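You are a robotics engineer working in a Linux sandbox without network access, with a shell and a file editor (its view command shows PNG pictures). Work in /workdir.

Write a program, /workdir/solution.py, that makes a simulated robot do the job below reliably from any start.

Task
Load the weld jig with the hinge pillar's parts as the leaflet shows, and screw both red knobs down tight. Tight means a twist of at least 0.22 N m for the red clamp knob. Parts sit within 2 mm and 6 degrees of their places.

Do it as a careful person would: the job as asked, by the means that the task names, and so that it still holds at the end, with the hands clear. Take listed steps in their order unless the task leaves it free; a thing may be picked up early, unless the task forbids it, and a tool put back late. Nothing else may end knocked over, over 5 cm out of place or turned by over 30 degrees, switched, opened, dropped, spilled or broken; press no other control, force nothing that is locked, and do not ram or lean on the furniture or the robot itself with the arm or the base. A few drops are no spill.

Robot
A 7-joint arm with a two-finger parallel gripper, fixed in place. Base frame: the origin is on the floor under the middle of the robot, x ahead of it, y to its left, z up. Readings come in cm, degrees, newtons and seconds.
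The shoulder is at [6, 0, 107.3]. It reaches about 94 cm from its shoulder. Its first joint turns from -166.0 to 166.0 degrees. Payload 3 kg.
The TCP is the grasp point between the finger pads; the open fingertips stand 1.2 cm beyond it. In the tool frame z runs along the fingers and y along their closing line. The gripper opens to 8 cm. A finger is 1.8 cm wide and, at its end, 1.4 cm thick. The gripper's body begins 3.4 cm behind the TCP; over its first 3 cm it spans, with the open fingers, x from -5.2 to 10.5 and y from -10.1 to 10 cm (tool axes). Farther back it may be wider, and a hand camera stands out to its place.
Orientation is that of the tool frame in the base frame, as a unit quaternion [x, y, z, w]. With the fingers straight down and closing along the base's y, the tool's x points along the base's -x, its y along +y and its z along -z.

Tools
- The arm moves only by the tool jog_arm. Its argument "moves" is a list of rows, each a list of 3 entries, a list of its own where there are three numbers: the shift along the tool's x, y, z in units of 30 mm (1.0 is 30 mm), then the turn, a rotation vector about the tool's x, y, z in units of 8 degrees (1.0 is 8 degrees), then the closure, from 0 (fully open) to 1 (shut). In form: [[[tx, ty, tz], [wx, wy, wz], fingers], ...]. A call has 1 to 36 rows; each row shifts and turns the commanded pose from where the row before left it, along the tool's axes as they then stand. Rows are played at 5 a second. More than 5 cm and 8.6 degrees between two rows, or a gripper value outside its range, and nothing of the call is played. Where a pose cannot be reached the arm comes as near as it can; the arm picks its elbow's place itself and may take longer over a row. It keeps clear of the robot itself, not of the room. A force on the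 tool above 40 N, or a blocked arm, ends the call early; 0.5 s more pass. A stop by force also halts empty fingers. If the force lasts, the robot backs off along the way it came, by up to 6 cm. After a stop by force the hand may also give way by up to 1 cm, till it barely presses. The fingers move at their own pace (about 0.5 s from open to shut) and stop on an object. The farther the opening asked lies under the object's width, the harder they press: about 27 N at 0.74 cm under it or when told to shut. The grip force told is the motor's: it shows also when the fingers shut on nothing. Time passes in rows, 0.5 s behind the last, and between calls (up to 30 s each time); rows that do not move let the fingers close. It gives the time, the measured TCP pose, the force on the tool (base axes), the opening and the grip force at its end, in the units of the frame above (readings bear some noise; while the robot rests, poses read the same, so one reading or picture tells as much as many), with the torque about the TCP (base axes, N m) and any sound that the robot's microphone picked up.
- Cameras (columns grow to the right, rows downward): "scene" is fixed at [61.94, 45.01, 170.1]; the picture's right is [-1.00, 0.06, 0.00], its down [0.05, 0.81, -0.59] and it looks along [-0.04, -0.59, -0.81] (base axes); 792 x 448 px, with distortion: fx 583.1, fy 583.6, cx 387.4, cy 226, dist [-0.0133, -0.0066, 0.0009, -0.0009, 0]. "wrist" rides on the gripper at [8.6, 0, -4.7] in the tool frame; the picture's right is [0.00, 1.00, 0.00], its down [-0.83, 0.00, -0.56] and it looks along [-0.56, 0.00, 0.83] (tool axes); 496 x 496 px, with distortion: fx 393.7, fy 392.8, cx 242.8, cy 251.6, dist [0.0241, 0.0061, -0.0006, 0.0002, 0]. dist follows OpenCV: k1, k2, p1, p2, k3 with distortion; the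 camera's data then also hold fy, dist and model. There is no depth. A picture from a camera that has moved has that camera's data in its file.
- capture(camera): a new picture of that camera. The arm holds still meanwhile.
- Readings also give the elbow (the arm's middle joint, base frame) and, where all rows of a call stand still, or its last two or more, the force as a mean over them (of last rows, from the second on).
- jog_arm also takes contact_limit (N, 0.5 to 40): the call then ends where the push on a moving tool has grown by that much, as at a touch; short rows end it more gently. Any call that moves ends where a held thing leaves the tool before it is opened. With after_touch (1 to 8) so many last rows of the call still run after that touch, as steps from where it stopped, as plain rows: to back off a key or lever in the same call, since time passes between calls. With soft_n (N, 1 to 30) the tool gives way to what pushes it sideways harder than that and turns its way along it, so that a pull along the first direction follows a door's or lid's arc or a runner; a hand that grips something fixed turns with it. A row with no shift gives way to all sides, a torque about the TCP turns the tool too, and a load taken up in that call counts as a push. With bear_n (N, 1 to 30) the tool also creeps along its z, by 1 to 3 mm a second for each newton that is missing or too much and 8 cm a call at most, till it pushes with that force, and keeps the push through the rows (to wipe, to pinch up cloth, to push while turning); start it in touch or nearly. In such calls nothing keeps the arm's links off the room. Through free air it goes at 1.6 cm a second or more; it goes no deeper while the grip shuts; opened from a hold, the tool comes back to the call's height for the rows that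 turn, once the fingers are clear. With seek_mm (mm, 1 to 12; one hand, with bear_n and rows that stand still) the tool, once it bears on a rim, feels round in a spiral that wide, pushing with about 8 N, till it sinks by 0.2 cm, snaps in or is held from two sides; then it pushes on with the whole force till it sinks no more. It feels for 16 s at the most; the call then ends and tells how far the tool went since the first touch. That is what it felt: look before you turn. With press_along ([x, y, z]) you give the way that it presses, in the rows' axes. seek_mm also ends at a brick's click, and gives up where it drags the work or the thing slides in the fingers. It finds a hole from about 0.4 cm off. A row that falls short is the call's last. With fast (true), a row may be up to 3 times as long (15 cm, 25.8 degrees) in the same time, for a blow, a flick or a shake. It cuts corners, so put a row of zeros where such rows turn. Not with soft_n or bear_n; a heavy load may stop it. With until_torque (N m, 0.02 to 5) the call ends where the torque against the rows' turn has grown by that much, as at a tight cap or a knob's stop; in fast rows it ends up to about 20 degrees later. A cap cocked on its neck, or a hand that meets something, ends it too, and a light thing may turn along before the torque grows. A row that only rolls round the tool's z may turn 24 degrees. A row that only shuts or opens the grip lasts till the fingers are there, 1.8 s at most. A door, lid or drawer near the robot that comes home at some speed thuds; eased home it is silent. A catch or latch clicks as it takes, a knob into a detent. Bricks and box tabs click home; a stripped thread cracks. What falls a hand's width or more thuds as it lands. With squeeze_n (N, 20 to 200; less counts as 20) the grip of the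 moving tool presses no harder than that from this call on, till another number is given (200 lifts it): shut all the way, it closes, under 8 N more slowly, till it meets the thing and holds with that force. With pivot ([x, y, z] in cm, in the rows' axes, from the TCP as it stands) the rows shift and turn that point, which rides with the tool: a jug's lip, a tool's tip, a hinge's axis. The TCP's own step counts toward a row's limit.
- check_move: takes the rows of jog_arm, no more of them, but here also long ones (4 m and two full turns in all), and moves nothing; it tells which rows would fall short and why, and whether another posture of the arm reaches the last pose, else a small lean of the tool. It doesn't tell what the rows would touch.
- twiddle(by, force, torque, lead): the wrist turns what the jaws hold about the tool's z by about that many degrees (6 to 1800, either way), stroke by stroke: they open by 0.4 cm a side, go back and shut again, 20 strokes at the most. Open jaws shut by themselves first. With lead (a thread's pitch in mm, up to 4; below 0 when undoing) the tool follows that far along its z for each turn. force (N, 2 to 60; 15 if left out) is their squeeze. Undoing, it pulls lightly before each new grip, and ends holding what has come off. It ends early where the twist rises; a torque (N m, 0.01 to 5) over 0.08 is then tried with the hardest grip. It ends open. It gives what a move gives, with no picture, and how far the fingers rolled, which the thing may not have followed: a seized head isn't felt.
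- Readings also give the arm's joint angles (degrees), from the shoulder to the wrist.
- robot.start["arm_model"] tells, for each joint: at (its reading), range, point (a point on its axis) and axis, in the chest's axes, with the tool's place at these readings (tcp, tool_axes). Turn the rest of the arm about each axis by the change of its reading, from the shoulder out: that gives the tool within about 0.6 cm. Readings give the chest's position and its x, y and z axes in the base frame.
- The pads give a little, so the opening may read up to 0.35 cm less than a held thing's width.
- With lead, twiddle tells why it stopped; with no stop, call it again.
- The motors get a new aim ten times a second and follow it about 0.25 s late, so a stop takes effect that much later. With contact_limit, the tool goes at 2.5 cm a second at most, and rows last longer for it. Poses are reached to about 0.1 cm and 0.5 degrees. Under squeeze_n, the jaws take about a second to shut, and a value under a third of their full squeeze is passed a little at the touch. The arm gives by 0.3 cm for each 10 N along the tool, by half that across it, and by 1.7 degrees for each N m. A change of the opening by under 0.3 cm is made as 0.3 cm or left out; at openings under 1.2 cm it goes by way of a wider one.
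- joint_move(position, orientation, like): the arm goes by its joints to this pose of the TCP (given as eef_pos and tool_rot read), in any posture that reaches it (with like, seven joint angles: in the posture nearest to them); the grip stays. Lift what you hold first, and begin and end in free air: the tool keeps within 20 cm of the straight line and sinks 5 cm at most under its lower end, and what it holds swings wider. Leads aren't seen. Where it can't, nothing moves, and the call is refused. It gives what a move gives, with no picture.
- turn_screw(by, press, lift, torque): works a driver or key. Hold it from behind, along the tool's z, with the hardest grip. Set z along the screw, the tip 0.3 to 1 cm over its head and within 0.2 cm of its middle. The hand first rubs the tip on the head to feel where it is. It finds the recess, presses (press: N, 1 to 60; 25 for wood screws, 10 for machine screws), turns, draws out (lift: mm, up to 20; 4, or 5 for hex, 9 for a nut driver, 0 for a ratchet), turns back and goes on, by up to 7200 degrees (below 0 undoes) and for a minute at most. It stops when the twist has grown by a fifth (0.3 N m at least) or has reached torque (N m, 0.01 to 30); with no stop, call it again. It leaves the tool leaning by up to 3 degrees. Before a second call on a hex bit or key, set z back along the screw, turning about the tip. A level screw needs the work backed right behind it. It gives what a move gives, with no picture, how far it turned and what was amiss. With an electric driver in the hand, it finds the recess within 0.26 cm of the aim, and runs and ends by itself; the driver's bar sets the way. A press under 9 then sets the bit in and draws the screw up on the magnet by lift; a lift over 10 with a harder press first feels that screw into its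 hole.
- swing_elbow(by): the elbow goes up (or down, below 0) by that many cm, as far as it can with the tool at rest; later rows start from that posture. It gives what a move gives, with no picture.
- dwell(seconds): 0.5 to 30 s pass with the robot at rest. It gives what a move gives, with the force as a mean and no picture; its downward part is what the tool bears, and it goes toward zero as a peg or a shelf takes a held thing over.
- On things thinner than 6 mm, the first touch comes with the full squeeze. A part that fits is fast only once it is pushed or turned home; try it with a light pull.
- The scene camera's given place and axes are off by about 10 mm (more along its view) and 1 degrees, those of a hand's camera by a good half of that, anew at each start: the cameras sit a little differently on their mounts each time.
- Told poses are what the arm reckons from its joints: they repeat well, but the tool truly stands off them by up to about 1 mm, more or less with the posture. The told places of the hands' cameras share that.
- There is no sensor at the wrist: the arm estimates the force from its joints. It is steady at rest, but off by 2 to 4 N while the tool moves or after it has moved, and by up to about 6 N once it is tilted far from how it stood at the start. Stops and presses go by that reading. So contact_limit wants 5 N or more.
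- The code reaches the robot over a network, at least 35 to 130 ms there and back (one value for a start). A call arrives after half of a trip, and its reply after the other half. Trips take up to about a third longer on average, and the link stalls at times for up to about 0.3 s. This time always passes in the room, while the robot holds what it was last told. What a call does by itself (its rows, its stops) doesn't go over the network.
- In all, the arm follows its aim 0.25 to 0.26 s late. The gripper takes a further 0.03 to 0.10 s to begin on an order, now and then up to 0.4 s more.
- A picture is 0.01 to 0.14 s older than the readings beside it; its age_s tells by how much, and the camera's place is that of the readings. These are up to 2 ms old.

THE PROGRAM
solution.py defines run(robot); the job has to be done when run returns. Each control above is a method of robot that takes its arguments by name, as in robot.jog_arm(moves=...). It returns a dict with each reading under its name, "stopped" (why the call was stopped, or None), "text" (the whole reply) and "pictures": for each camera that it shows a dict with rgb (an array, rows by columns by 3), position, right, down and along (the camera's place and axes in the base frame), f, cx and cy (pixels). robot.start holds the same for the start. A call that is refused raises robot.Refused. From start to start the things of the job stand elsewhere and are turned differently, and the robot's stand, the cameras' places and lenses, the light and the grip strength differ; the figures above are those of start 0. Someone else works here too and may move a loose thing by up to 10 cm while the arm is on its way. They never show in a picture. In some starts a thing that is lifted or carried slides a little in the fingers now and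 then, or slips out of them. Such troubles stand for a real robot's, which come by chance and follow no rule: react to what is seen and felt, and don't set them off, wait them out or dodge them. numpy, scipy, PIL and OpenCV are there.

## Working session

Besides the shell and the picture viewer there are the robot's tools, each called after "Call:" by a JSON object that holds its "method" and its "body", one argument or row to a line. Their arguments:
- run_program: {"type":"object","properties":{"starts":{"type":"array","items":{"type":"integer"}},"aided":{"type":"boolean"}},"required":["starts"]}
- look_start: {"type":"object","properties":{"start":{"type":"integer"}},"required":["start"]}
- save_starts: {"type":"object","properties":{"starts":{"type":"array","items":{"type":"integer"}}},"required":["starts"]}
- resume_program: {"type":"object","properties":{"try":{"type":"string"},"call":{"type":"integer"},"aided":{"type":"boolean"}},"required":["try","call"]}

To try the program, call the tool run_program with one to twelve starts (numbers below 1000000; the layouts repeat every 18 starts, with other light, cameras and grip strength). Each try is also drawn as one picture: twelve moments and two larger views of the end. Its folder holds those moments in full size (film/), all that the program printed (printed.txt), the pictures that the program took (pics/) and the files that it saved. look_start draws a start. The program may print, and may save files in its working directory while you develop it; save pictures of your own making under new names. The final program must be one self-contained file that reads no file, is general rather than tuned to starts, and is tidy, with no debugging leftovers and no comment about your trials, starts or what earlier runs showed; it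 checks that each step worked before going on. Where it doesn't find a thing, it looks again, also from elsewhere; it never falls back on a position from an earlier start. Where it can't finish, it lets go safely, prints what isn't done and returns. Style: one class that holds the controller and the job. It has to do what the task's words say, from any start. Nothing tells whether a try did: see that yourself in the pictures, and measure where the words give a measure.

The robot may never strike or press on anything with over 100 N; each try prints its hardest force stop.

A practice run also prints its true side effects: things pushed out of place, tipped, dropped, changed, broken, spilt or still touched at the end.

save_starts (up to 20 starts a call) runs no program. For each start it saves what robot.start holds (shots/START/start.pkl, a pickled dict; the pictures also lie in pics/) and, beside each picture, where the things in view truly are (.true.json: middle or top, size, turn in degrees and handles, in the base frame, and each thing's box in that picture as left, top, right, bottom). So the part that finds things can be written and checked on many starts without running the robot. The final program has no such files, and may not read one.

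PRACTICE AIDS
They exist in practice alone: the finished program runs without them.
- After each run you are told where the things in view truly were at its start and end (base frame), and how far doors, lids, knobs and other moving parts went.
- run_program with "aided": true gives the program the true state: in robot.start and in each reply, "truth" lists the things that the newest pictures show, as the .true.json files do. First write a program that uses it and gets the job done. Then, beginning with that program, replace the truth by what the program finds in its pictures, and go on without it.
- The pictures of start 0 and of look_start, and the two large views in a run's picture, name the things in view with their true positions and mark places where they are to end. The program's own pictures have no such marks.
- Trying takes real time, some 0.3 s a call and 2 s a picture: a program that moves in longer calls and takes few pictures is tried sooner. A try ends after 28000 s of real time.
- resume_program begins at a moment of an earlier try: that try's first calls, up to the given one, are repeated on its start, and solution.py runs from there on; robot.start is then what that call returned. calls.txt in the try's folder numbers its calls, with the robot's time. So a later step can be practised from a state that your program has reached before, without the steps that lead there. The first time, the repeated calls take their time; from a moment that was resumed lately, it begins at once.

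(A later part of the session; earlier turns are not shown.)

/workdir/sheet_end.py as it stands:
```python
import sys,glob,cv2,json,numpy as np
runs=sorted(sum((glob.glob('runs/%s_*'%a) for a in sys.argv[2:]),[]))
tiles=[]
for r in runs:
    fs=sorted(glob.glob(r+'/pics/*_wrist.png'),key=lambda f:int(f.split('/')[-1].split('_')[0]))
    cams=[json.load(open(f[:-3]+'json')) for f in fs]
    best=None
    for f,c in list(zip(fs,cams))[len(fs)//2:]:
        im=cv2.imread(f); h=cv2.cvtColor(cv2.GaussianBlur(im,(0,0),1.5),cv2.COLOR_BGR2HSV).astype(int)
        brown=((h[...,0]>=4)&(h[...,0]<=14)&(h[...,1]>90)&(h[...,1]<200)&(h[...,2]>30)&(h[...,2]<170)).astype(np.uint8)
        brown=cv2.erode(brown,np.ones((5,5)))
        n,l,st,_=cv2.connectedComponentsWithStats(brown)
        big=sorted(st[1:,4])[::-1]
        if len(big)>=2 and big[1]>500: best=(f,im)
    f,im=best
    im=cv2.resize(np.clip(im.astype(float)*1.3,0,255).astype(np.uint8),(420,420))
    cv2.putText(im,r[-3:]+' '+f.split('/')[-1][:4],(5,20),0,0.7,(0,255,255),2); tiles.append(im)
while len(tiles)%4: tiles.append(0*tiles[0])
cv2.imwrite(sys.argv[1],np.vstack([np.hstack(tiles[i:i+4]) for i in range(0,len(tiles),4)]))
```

View /tmp/inner.png

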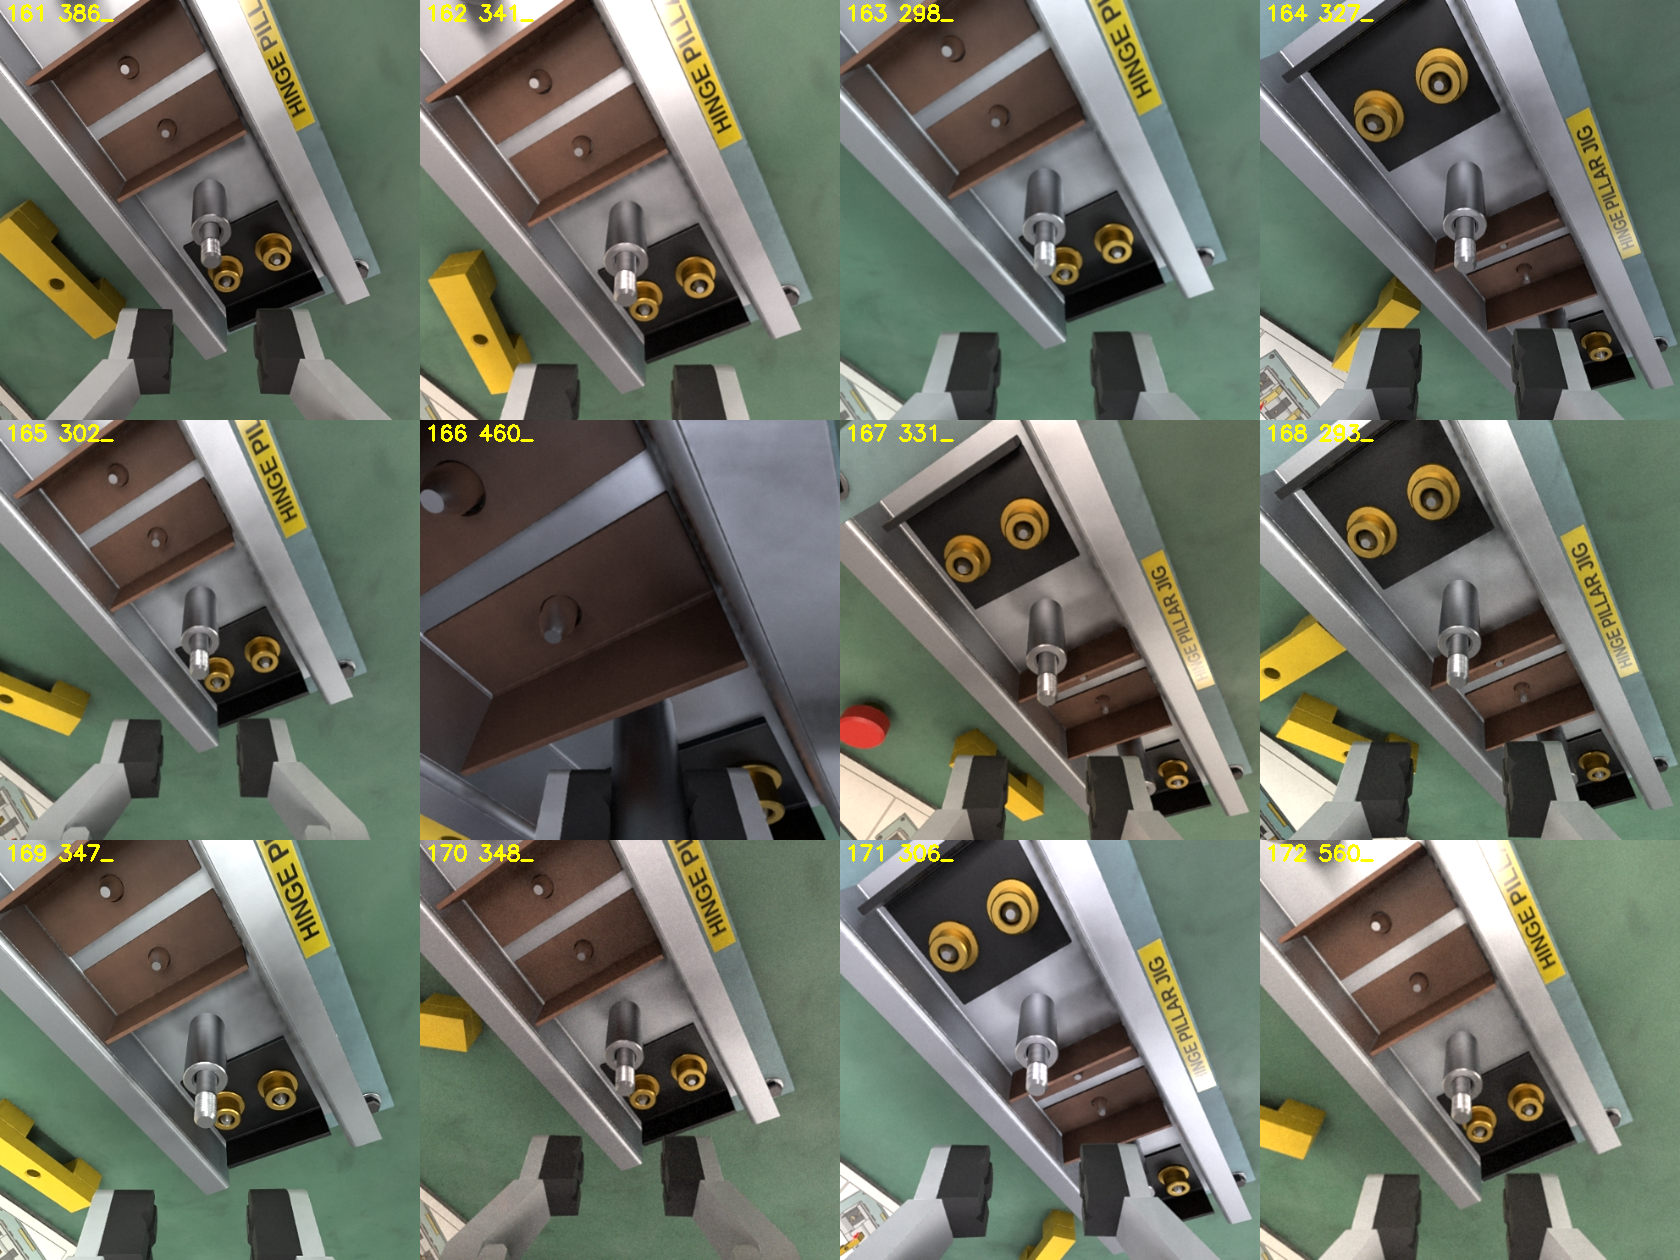

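Call:
{"method": "run_program", "body": {
  "starts": [173,174,175,176,177,178]
}}

```text
start 173: the program ran to its end; ended at 1103 s after 454 calls; force stops 0; side effects: none; picture: runs/039_start173/film.png
truly, at the start (base frame, cm): long pillar channel middle [27.0, 69.7, 75.5], turned 45.0 degrees; black hinge plate middle [70.3, 1.8, 75.1], turned 67.0 degrees; brown bulkhead middle [12.7, 70.2, 75.3], turned 165.0 degrees; crush tube middle [53.0, 28.7, 76.1], turned 88.0 degrees; yellow clamp bridge middle [66.1, 39.2, 75.3], turned -156.0 degrees; black hinge plate middle [83.8, 22.5, 75.1], turned -113.0 degrees; brown bulkhead middle [17.1, 76.6, 75.3], turned 48.0 degrees; crush tube middle [47.1, 57.3, 76.1], turned 104.0 degrees; yellow clamp bridge middle [50.6, 52.0, 75.3], turned -66.0 degrees; round weld nut middle [8.0, 77.9, 74.6], turned 111.0 degrees; round weld nut middle [41.6, 55.5, 74.6], turned 117.0 degrees; round weld nut middle [38.0, 28.3, 74.6], turned 176.0 degrees; round weld nut middle [42.4, 25.1, 74.6], turned 157.0 degrees; short closing plate middle [63.6, 20.0, 75.3], turned 14.0 degrees; black saddle bracket middle [78.0, 14.1, 74.8], turned 167.0 degrees; red clamp knob middle [60.4, 33.6, 75.2], turned 41.0 degrees
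truly, at the end (base frame, cm): long pillar channel middle [40.7, 43.5, 77.7], turned 135.0 degrees; black hinge plate middle [33.0, 51.1, 77.5], turned 135.0 degrees; yellow clamp bridge middle [44.8, 39.3, 80.6], turned 135.0 degrees; black hinge plate middle [48.3, 35.8, 77.5], turned -45.0 degrees; crush tube middle [36.6, 47.6, 78.4], turned 146.0 degrees; yellow clamp bridge middle [36.6, 47.6, 80.6], turned -45.0 degrees; round weld nut middle [32.0, 49.8, 77.3], turned 49.0 degrees; round weld nut middle [34.3, 52.1, 77.3], turned 132.0 degrees; short closing plate middle [40.7, 43.5, 80.4], turned 135.0 degrees; black saddle bracket middle [40.7, 43.5, 80.1], turned -45.0 degrees; red clamp knob middle [44.8, 39.4, 83.1], turned 55.0 degrees; red clamp knob middle [36.6, 47.6, 83.1], turned 135.0 degrees; leaflet middle [63.1, 63.9, 87.3], turned -43.0 degrees
The jig is loaded and both knobs are tight.

start 174: the program ran to its end; ended at 1023 s after 432 calls; force stops 0; side effects: none; picture: runs/039_start174/film.png
truly, at the start (base frame, cm): long pillar channel middle [14.9, 62.7, 75.5], turned 38.0 degrees; black hinge plate middle [61.0, -3.8, 75.1], turned -3.0 degrees; brown bulkhead middle [-1.3, 65.2, 75.3], turned 28.0 degrees; crush tube middle [15.7, 49.0, 76.1], turned 148.0 degrees; yellow clamp bridge middle [32.8, 25.9, 75.3], turned -112.0 degrees; black hinge plate middle [67.4, 8.4, 75.1], turned 75.0 degrees; brown bulkhead middle [11.4, 76.7, 75.3], turned 86.0 degrees; crush tube middle [16.3, 38.1, 76.1], turned -4.0 degrees; yellow clamp bridge middle [54.3, 39.8, 75.3], turned -155.0 degrees; round weld nut middle [36.5, 57.4, 74.6], turned -103.0 degrees; round weld nut middle [-2.1, 53.7, 74.6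], turned 101.0 degrees; round weld nut middle [33.7, 16.2, 74.6], turned -116.0 degrees; round weld nut middle [19.6, 41.2, 74.6], turned 12.0 degrees; short closing plate middle [52.7, 13.0, 75.3], turned 36.0 degrees; black saddle bracket middle [67.8, 23.3, 74.8], turned 171.0 degrees; red clamp knob middle [62.7, 35.5, 75.2], turned -93.0 degrees
truly, at the end (base frame, cm): long pillar channel middle [37.2, 39.9, 77.7], turned 135.0 degrees; black hinge plate middle [44.8, 32.3, 77.5], turned -45.0 degrees; yellow clamp bridge middle [41.2, 35.9, 80.6], turned -45.0 degrees; black hinge plate middle [29.5, 47.6, 77.5], turned 135.0 degrees; yellow clamp bridge middle [33.0, 44.1, 80.6], turned 135.0 degrees; round weld nut middle [28.5, 46.3, 77.3], turned -133.0 degrees; round weld nut middle [43.5, 31.3, 77.3], turned 56.0 degrees; round weld nut middle [45.7, 33.6, 77.3], turned 138.0 degrees; round weld nut middle [30.7, 48.5, 77.3], turned 12.0 degrees; short closing plate middle [37.2, 39.9, 80.4], turned 135.0 degrees; black saddle bracket middle [37.2, 39.9, 80.1], turned -45.0 degrees; red clamp knob middle [41.2, 35.9, 83.1], turned -106.0 degrees; red clamp knob middle [33.0, 44.1, 83.1], turned -4.0 degrees; leaflet middle [54.4, 65.8, 87.3], turned -46.0 degrees
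The jig is loaded and both knobs are tight.

start 175: the program ran to its end; ended at 934 s after 405 calls; force stops 0; side effects: none; picture: runs/039_start175/film.png
truly, at the start (base frame, cm): long pillar channel middle [50.1, 38.3, 75.5], turned 1.0 degrees; black hinge plate middle [38.9, -19.0, 75.1], turned -13.0 degrees; brown bulkhead middle [52.8, 53.5, 75.3], turned 72.0 degrees; crush tube middle [66.4, -17.0, 76.1], turned -21.0 degrees; yellow clamp bridge middle [68.3, 18.5, 75.3], turned 62.0 degrees; black hinge plate middle [56.1, -45.6, 75.1], turned 170.0 degrees; brown bulkhead middle [40.4, 48.5, 75.3], turned -45.0 degrees; crush tube middle [45.8, 16.1, 76.1], turned -150.0 degrees; yellow clamp bridge middle [67.7, -0.8, 75.3], turned 141.0 degrees; round weld nut middle [42.6, 9.4, 74.6], turned 32.0 degrees; round weld nut middle [47.4, 29.7, 74.6], turned 179.0 degrees; round weld nut middle [38.7, -5.8, 74.6], turned 140.0 degrees; round weld nut middle [52.6, -13.5, 74.6], turned 95.0 degrees; short closing plate middle [53.7, -25.3, 75.3], turned 21.0 degrees; black saddle bracket middle [44.2, -44.5, 74.8], turned 90.0 degrees; red clamp knob middle [40.7, -29.5, 75.2], turned 15.0 degrees
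truly, at the end (base frame, cm): long pillar channel middle [54.5, 7.0, 77.7], turned 90.0 degrees; black hinge plate middle [54.5, 17.9, 77.5], turned 90.0 degrees; crush tube middle [54.5, 1.1, 78.4], turned 61.0 degrees; yellow clamp bridge middle [54.5, 12.8, 80.6], turned 90.0 degrees; black hinge plate middle [54.4, -3.9, 77.5], turned -90.0 degrees; yellow clamp bridge middle [54.5, 1.2, 80.6], turned 90.0 degrees; round weld nut middle [56.1, 17.6, 77.3], turned 32.0 degrees; round weld nut middle [52.9, 17.6, 77.3], turned 119.0 degrees; round weld nut middle [56.1, -3.6, 77.3], turned 32.0 degrees; round weld nut middle [52.9, -3.6, 77.3], turned -175.0 degrees; short closing plate middle [54.5, 6.9, 80.4], turned 90.0 degrees; black saddle bracket middle [54.5, 7.0, 80.1], turned -90.0 degrees; red clamp knob middle [54.5, 1.2, 83.1], turned 34.0 degrees; red clamp knob middle [54.5, 12.8, 83.1], turned 21.0 degrees; leaflet middle [86.9, 8.8, 87.3], turned -85.0 degrees
The jig is loaded and both knobs are tight.

start 176: the program ran to its end; ended at 954 s after 402 calls; force stops 0; side effects: none; picture: runs/039_start176/film.png
truly, at the start (base frame, cm): long pillar channel middle [22.5, 78.1, 75.5], turned 29.0 degrees; black hinge plate middle [47.9, 25.3, 75.1], turned -16.0 degrees; brown bulkhead middle [3.1, 80.5, 75.3], turned 141.0 degrees; crush tube middle [40.1, 36.1, 76.1], turned 79.0 degrees; yellow clamp bridge middle [54.1, 59.0, 75.3], turned 150.0 degrees; black hinge plate middle [74.9, 43.2, 75.1], turned -131.0 degrees; brown bulkhead middle [3.3, 68.2, 75.3], turned -89.0 degrees; crush tube middle [59.1, 13.6, 76.1], turned 0.0 degrees; yellow clamp bridge middle [27.2, 42.3, 75.3], turned 43.0 degrees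; round weld nut middle [17.8, 55.6, 74.6], turned -106.0 degrees; round weld nut middle [37.1, 73.0, 74.6], turned 52.0 degrees; round weld nut middle [31.8, 34.4, 74.6], turned -23.0 degrees; round weld nut middle [21.4, 49.9, 74.6], turned 48.0 degrees; short closing plate middle [62.2, 34.4, 75.3], turned -135.0 degrees; black saddle bracket middle [66.9, 10.1, 74.8], turned 35.0 degrees; red clamp knob middle [75.7, 27.7, 75.2], turned 86.0 degrees
truly, at the end (base frame, cm): long pillar channel middle [40.7, 50.6, 77.7], turned 135.0 degrees; yellow clamp bridge middle [36.5, 54.7, 80.6], turned 135.0 degrees; black hinge plate middle [33.0, 58.2, 77.5], turned 135.0 degrees; yellow clamp bridge middle [44.7, 46.5, 80.6], turned -45.0 degrees; round weld nut middle [32.0, 56.9, 77.3], turned 38.0 degrees; round weld nut middle [34.3, 59.1, 77.3], turned 33.0 degrees; short closing plate middle [40.7, 50.6, 80.4], turned -45.0 degrees; black saddle bracket middle [40.6, 50.6, 80.1], turned 135.0 degrees; red clamp knob middle [44.8, 46.5, 83.1], turned 75.0 degrees; red clamp knob middle [36.5, 54.7, 83.1], turned -79.0 degrees; leaflet middle [65.0, 73.5, 87.3], turned -43.0 degrees
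The jig is loaded and both knobs are tight.

start 177: the program ran to its end; ended at 997 s after 417 calls; force stops 0; side effects: none; picture: runs/039_start177/film.png
truly, at the start (base frame, cm): long pillar channel middle [14.2, 55.1, 75.5], turned 22.0 degrees; black hinge plate middle [62.9, -6.1, 75.1], turned 49.0 degrees; brown bulkhead middle [0.4, 60.3, 75.3], turned -46.0 degrees; crush tube middle [67.0, 13.5, 76.1], turned -80.0 degrees; yellow clamp bridge middle [39.8, 54.1, 75.3], turned -130.0 degrees; black hinge plate middle [58.7, 33.9, 75.1], turned -67.0 degrees; brown bulkhead middle [3.2, 80.0, 75.3], turned 34.0 degrees; crush tube middle [31.0, 19.0, 76.1], turned -134.0 degrees; yellow clamp bridge middle [80.7, 23.1, 75.3], turned 106.0 degrees; round weld nut middle [35.6, 28.1, 74.6], turned 63.0 degrees; round weld nut middle [23.4, 36.5, 74.6], turned -34.0 degrees; round weld nut middle [39.9, 21.4, 74.6], turned 86.0 degrees; round weld nut middle [48.2, 44.2, 74.6], turned 179.0 degrees; short closing plate middle [47.5, 8.9, 75.3], turned 135.0 degrees; black saddle bracket middle [65.7, 25.7, 74.8], turned 143.0 degrees; red clamp knob middle [51.8, 20.6, 75.2], turned 164.0 degrees
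truly, at the end (base frame, cm): long pillar channel middle [37.2, 39.9, 77.7], turned 135.0 degrees; black hinge plate middle [29.4, 47.6, 77.5], turned 135.0 degrees; crush tube middle [41.3, 35.8, 78.4], turned 17.0 degrees; yellow clamp bridge middle [33.0, 44.0, 80.6], turned 135.0 degrees; black hinge plate middle [44.8, 32.3, 77.5], turned -45.0 degrees; yellow clamp bridge middle [41.2, 35.9, 80.6], turned 135.0 degrees; round weld nut middle [30.8, 48.5, 77.3], turned 78.0 degrees; round weld nut middle [28.5, 46.3, 77.3], turned -79.0 degrees; round weld nut middle [45.7, 33.6, 77.3], turned 88.0 degrees; round weld nut middle [43.5, 31.3, 77.3], turned -151.0 degrees; short closing plate middle [37.1, 39.9, 80.4], turned -45.0 degrees; black saddle bracket middle [37.1, 39.9, 80.1], turned -45.0 degrees; red clamp knob middle [41.2, 35.9, 83.1], turned 168.0 degrees; red clamp knob middle [33.0, 44.1, 83.1], turned -67.0 degrees; leaflet middle [60.7, 63.5, 87.3], turned -34.0 degrees
The jig is loaded and both knobs are tight.

start 178: the program ran to its end; ended at 972 s after 420 calls; force stops 0; side effects: none; picture: runs/039_start178/film.png
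truly, at the start (base frame, cm): long pillar channel middle [16.6, 60.5, 75.5], turned 46.0 degrees; black hinge plate middle [64.1, -3.6, 75.1], turned -106.0 degrees; brown bulkhead middle [-4.2, 71.7, 75.3], turned 101.0 degrees; crush tube middle [59.9, 29.3, 76.1], turned 156.0 degrees; yellow clamp bridge middle [41.8, 59.6, 75.3], turned 67.0 degrees; black hinge plate middle [70.0, 9.8, 75.1], turned -166.0 degrees; brown bulkhead middle [22.1, 81.1, 75.3], turned 128.0 degrees; crush tube middle [43.9, 50.2, 76.1], turned -150.0 degrees; yellow clamp bridge middle [66.9, 26.2, 75.3], turned 86.0 degrees; round weld nut middle [37.5, 24.1, 74.6], turned -161.0 degrees; round weld nut middle [28.2, 33.6, 74.6], turned -53.0 degrees; round weld nut middle [24.0, 35.2, 74.6], turned 141.0 degrees; round weld nut middle [16.8, 39.3, 74.6], turned 22.0 degrees; short closing plate middle [48.5, 15.5, 75.3], turned -154.0 degrees; black saddle bracket middle [52.6, 43.4, 74.8], turned 176.0 degrees; red clamp knob middle [77.8, 30.7, 75.2], turned 148.0 degrees
truly, at the end (base frame, cm): long pillar channel middle [37.1, 40.0, 77.7], turned 135.0 degrees; black hinge plate middle [44.7, 32.3, 77.5], turned -45.0 degrees; crush tube middle [41.2, 35.9, 78.4], turned -107.0 degrees; yellow clamp bridge middle [33.0, 44.1, 80.6], turned -45.0 degrees; black hinge plate middle [29.4, 47.7, 77.5], turned 135.0 degrees; yellow clamp bridge middle [41.2, 35.9, 80.6], turned 135.0 degrees; round weld nut middle [45.7, 33.6, 77.3], turned -176.0 degrees; round weld nut middle [30.8, 48.5, 77.3], turned -39.0 degrees; round weld nut middle [28.5, 46.3, 77.3], turned 96.0 degrees; round weld nut middle [43.5, 31.3, 77.3], turned -116.0 degrees; short closing plate middle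 [37.2, 40.0, 80.4], turned -45.0 degrees; black saddle bracket middle [37.2, 40.0, 80.1], turned -45.0 degrees; red clamp knob middle [33.0, 44.1, 83.1], turned 155.0 degrees; red clamp knob middle [41.2, 35.9, 83.1], turned 149.0 degrees; leaflet middle [58.8, 65.2, 87.3], turned -50.0 degrees
The jig is loaded and both knobs are tight.
```

```bash
cd /workdir; python3 sheet_end.py /tmp/inner2.png 039; cat > sheet_fin.py <<'E'
import glob,cv2,numpy as np
runs=sorted(glob.glob('runs/03[789]_*'))
t=[]
for r in runs:
    im=cv2.imread(sorted(glob.glob(r+'/film/*.png'))[-1]); im=cv2.resize(im[20:340,120:560],(330,240)); cv2.putText(im,r[-3:],(5,20),0,0.7,(0,255,255),2); t.append(im)
cv2.imwrite('/tmp/fin.png',np.vstack([np.hstack(t[i:i+6]) for i in range(0,18,6)]))
E
python3 sheet_fin.py; cat > sheet_all.py <<'E'
import sys,glob,cv2,numpy as np
r=sys.argv[1]
fs=sorted(glob.glob(r+'/pics/*_wrist.png'),key=lambda f:int(f.split('/')[-1].split('_')[0]))[11:]
a=int(sys.argv[3]) if len(sys.argv)>3 else 0; b=int(sys.argv[4]) if len(sys.argv)>4 else len(fs)
t=[]
for f in fs[a:b]:
    im=cv2.resize(np.clip(cv2.imread(f).astype(float)*1.3,0,255).astype(np.uint8),(124,124),interpolation=cv2.INTER_AREA)
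    cv2.putText(im,f.split('/')[-1].split('_')[0],(2,12),0,0.4,(0,255,255),1); t.append(im)
while len(t)%14: t.append(0*t[0])
cv2.imwrite(sys.argv[2],np.vstack([np.hstack(t[i:i+14]) for i in range(0,len(t),14)]))
E
python3 sheet_all.py runs/038_start172 /tmp/a172.png; for r in runs/039_*; do echo $r $(wc -l < $r/calls.txt) $(grep -c twiddle $r/calls.txt) $(ls $r/pics/*.png | wc -l); done
```

```text
runs/039_start173 454 6 116
runs/039_start174 432 6 109
runs/039_start175 405 6 99
runs/039_start176 402 6 100
runs/039_start177 417 6 104
runs/039_start178 420 6 105Traceback (most recent call last):
  File "/workdir/sheet_end.py", line 15, in <module>
    f,im=best
    ^^^^
TypeError: cannot unpack non-iterable NoneType object
```

View /tmp/inner2.png

```text
The path /tmp/inner2.png does not exist. Please provide a valid path.
```

View /tmp/fin.png

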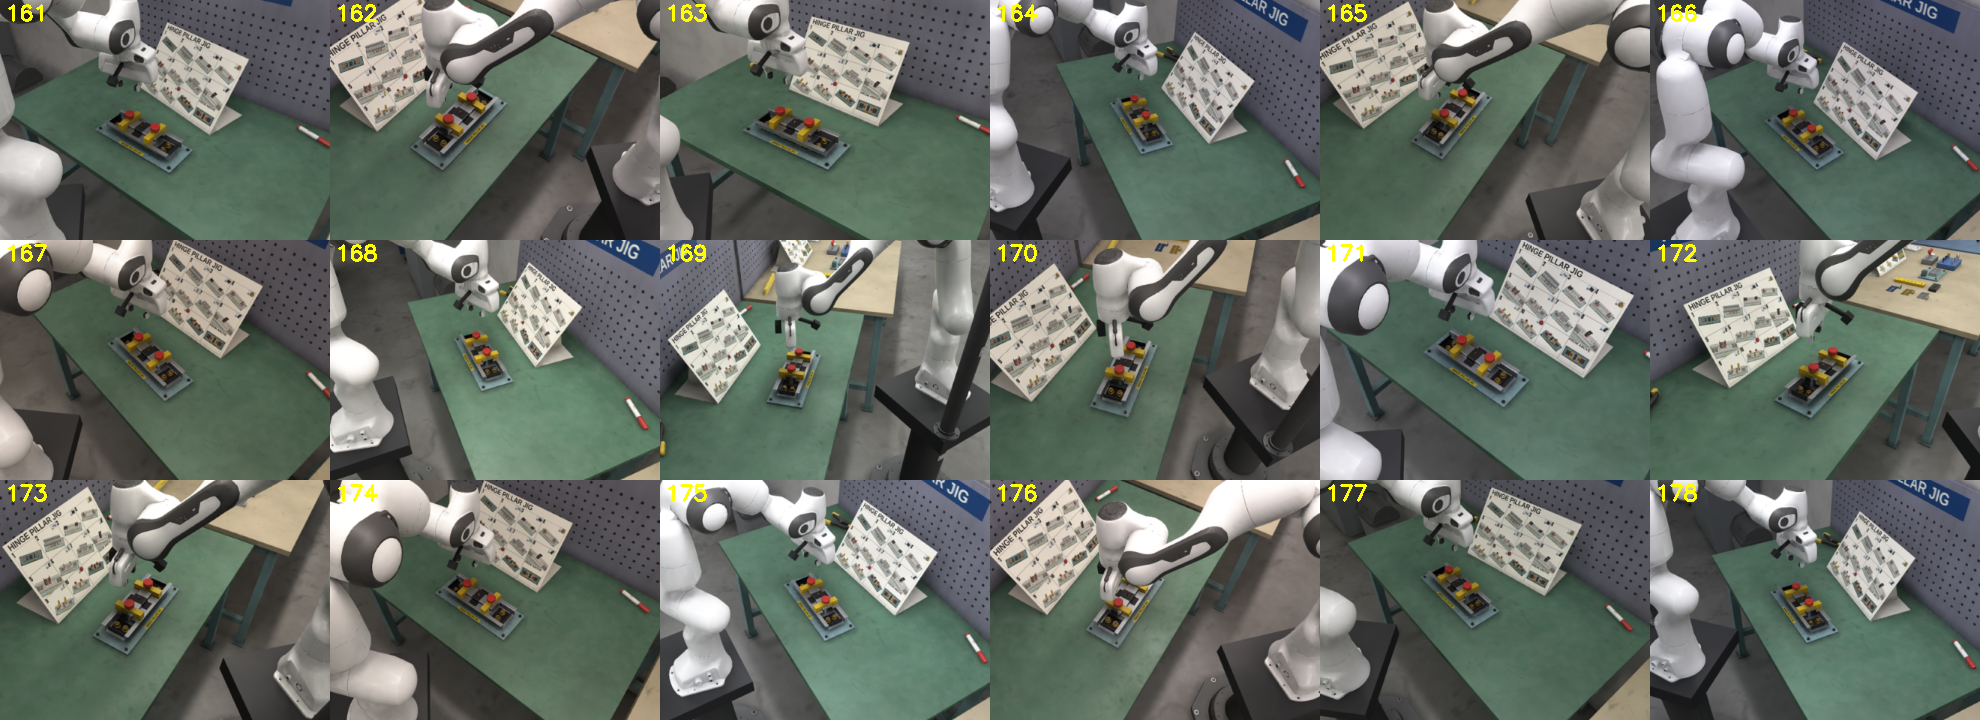

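View /tmp/a172.png

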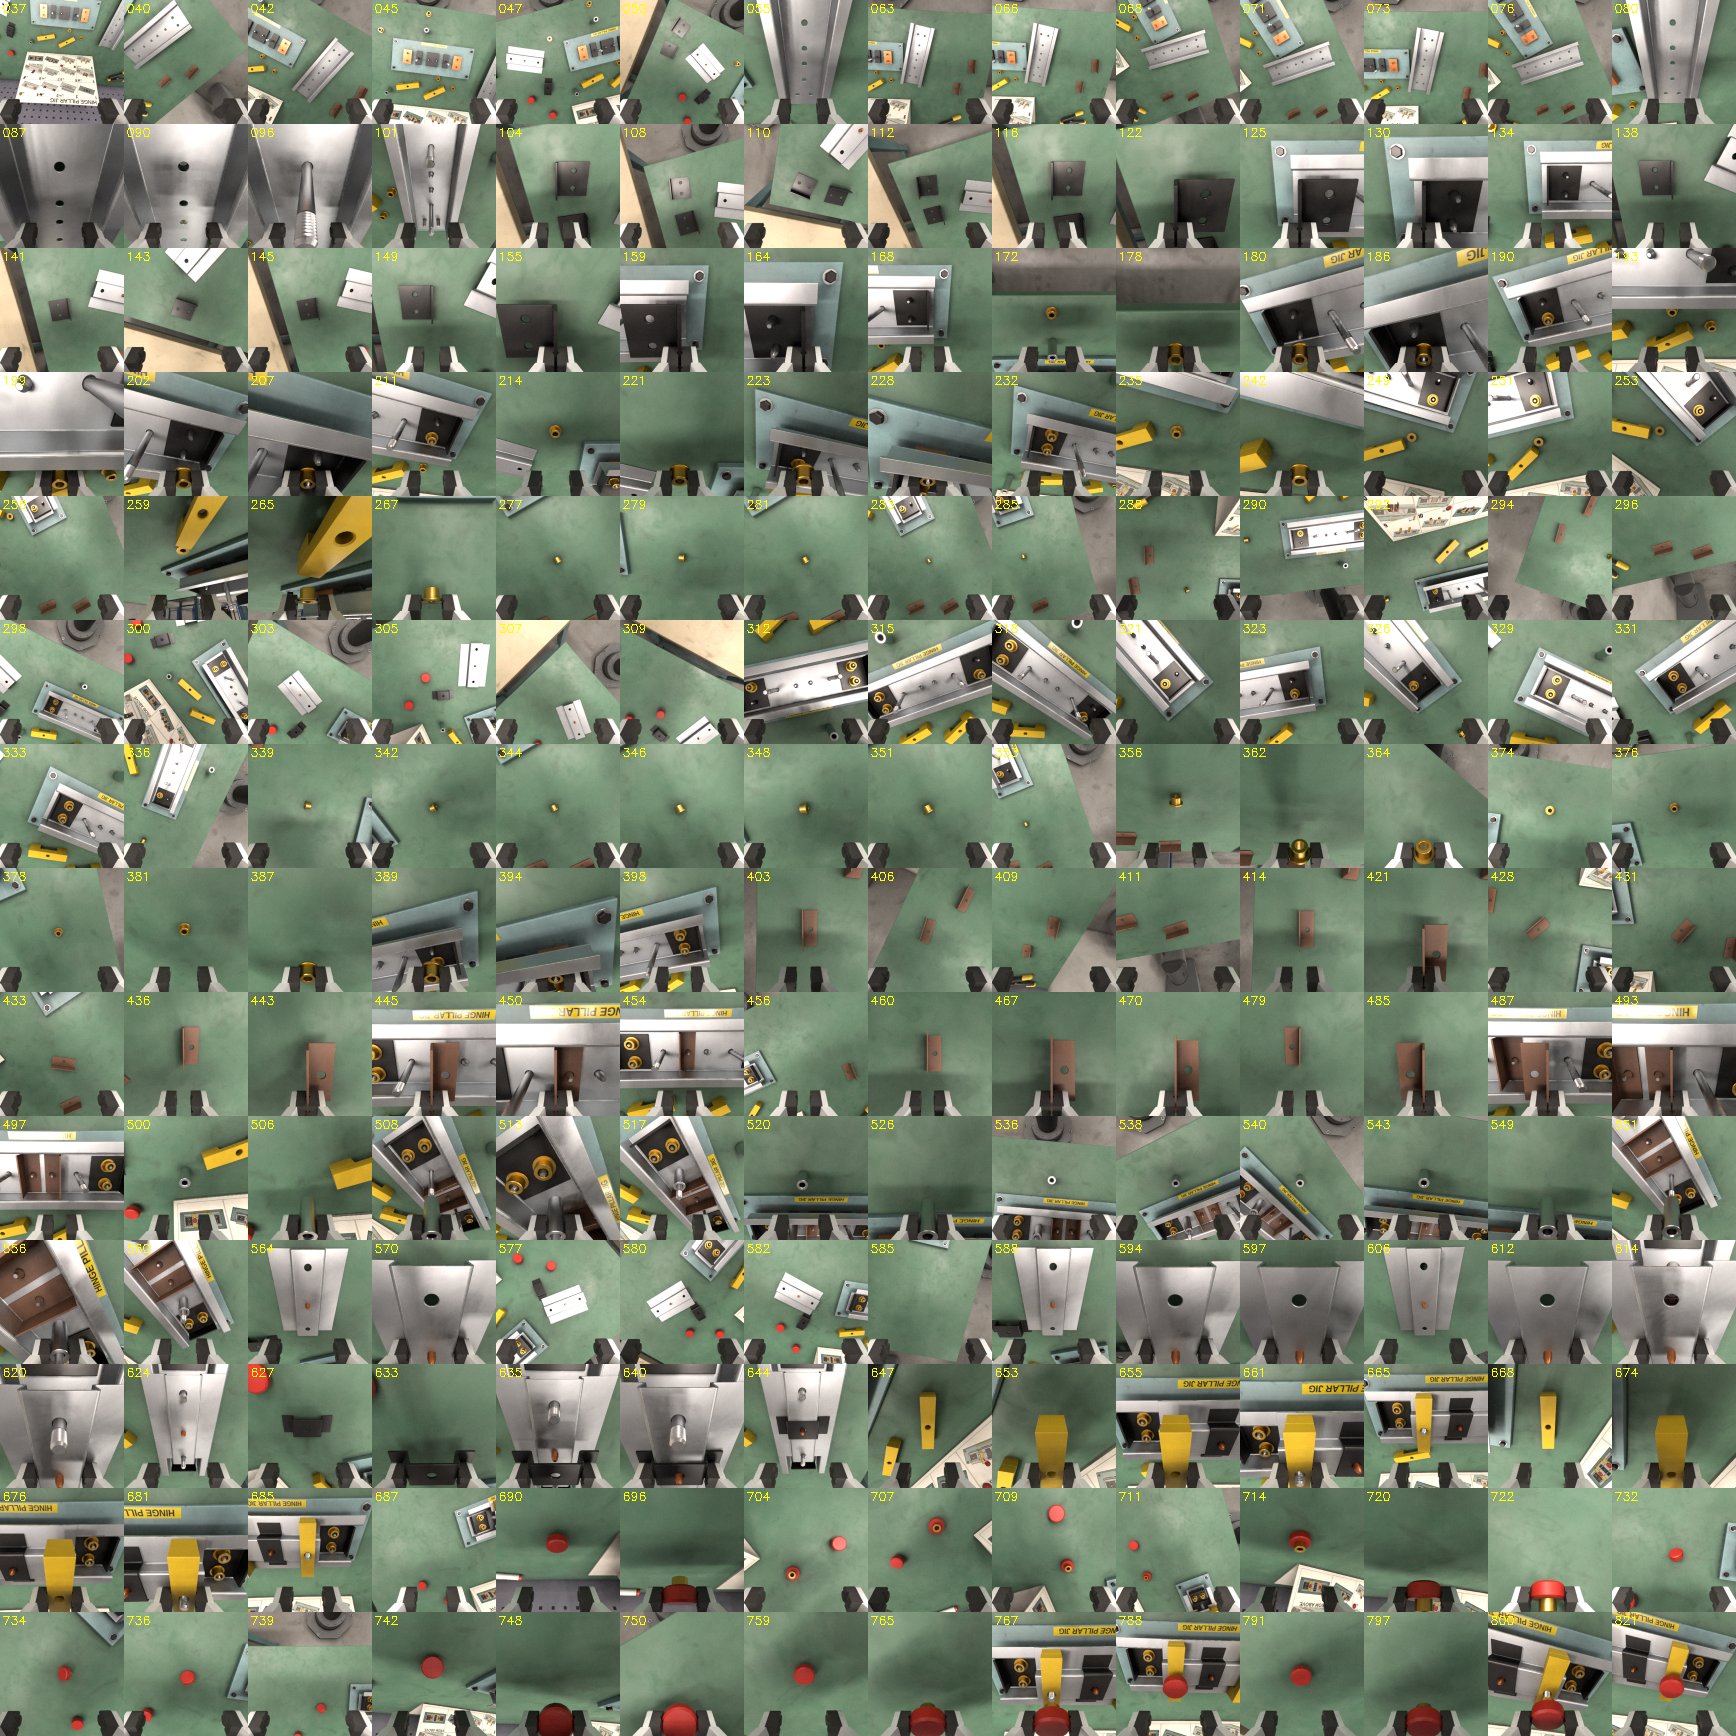

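```bash
cd /workdir; sed -i 's/(h\[...,0\]>=4)&(h\[...,0\]<=14)&(h\[...,1\]>90)/(h[...,0]>=2)\&(h[...,0]<=15)\&(h[...,1]>65)/' sheet_end.py; python3 sheet_end.py /tmp/inner2.png 039; for s in 037_start161 037_start166 038_start170 039_start173 037_start162 038_start169 038_start167 037_start165 039_start174 037_start164 039_start178 038_start171 039_start177 037_start163 039_start176; do python3 sheet_all.py runs/$s /tmp/a${s: -3}.png; done; python3 - <<'E'
import cv2,numpy as np
for name,ss in dict(A=(161,166),B=(170,173),C=(162,169),D=(167,165),E=(174,164),F=(178,171),G=(177,163)).items():
    parts=[]
    for s in ss:
        bar=np.zeros((22,1736,3),np.uint8); cv2.putText(bar,'start %d'%s,(5,17),0,0.6,(255,255,255),2)
        parts+=[bar,cv2.imread('/tmp/a%d.png'%s)]
    cv2.imwrite('/tmp/p%s.png'%name,np.vstack(parts))
E
```

```text
(no output)
```

View /tmp/inner2.png

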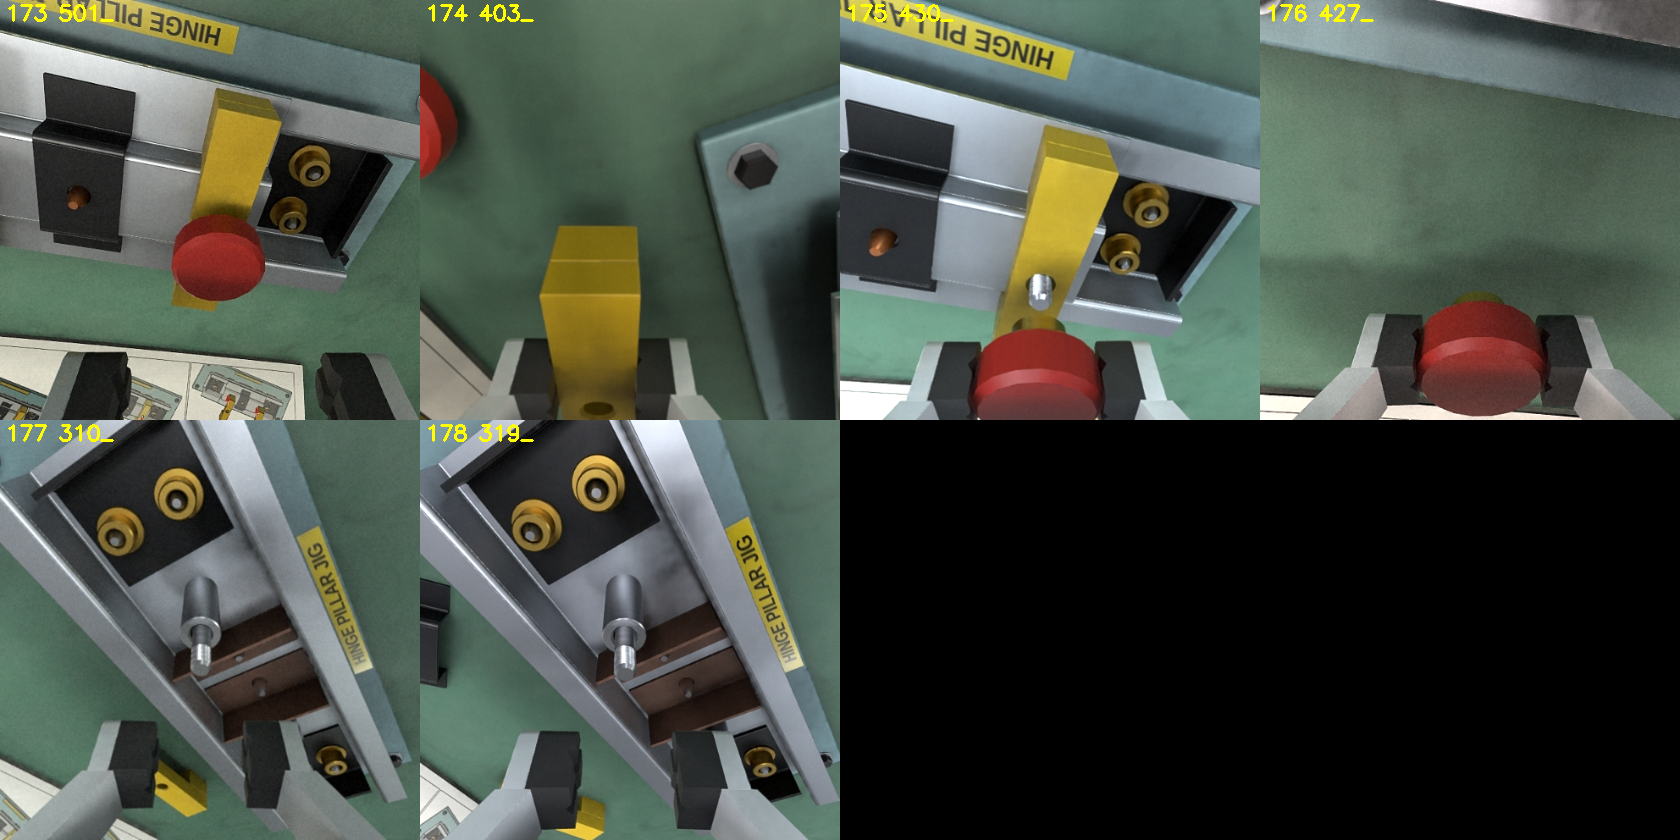

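View /tmp/pA.png

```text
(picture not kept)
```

View /tmp/pB.png

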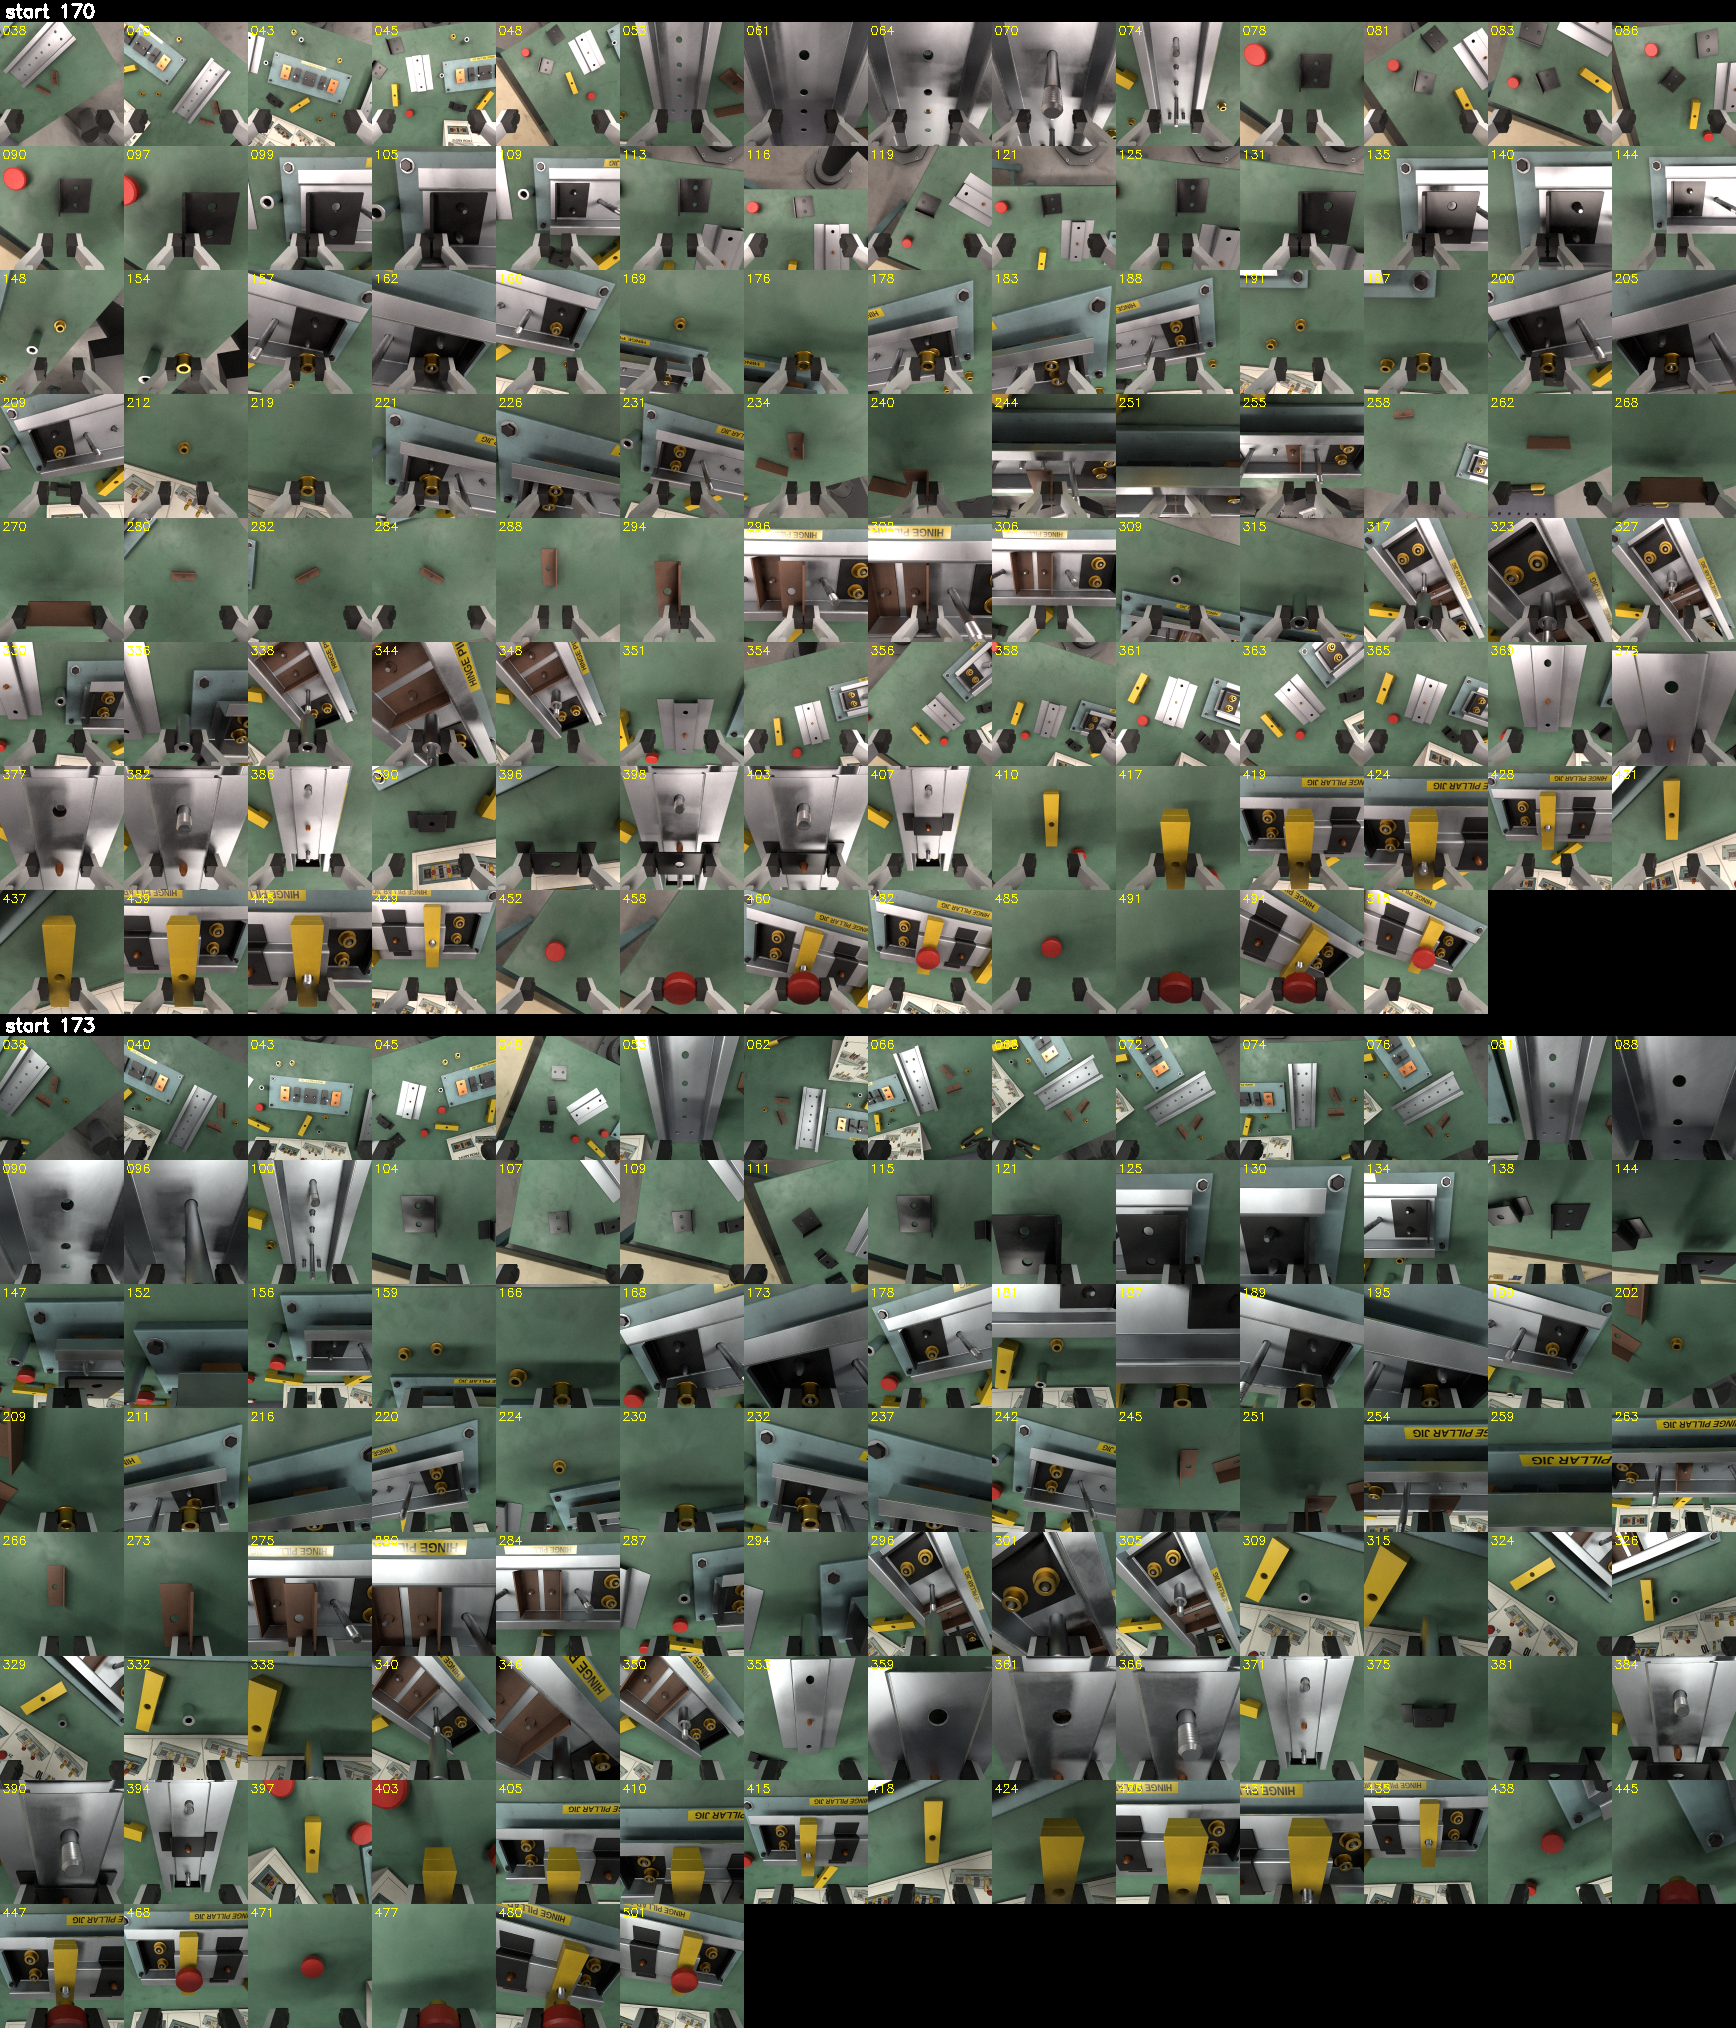

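```bash
cd /workdir; python3 sheet_all.py runs/039_start175 /tmp/a175.png; python3 sheet_all.py runs/038_start168 /tmp/a168.png; python3 - <<'E'
import cv2,numpy as np
for name,ss in dict(H=(176,175,168)).items():
    parts=[]
    for s in ss:
        bar=np.zeros((22,1736,3),np.uint8); cv2.putText(bar,'start %d'%s,(5,17),0,0.6,(255,255,255),2)
        parts+=[bar,cv2.imread('/tmp/a%d.png'%s)]
    cv2.imwrite('/tmp/p%s.png'%name,np.vstack(parts))
E
```

```text
(no output)
```

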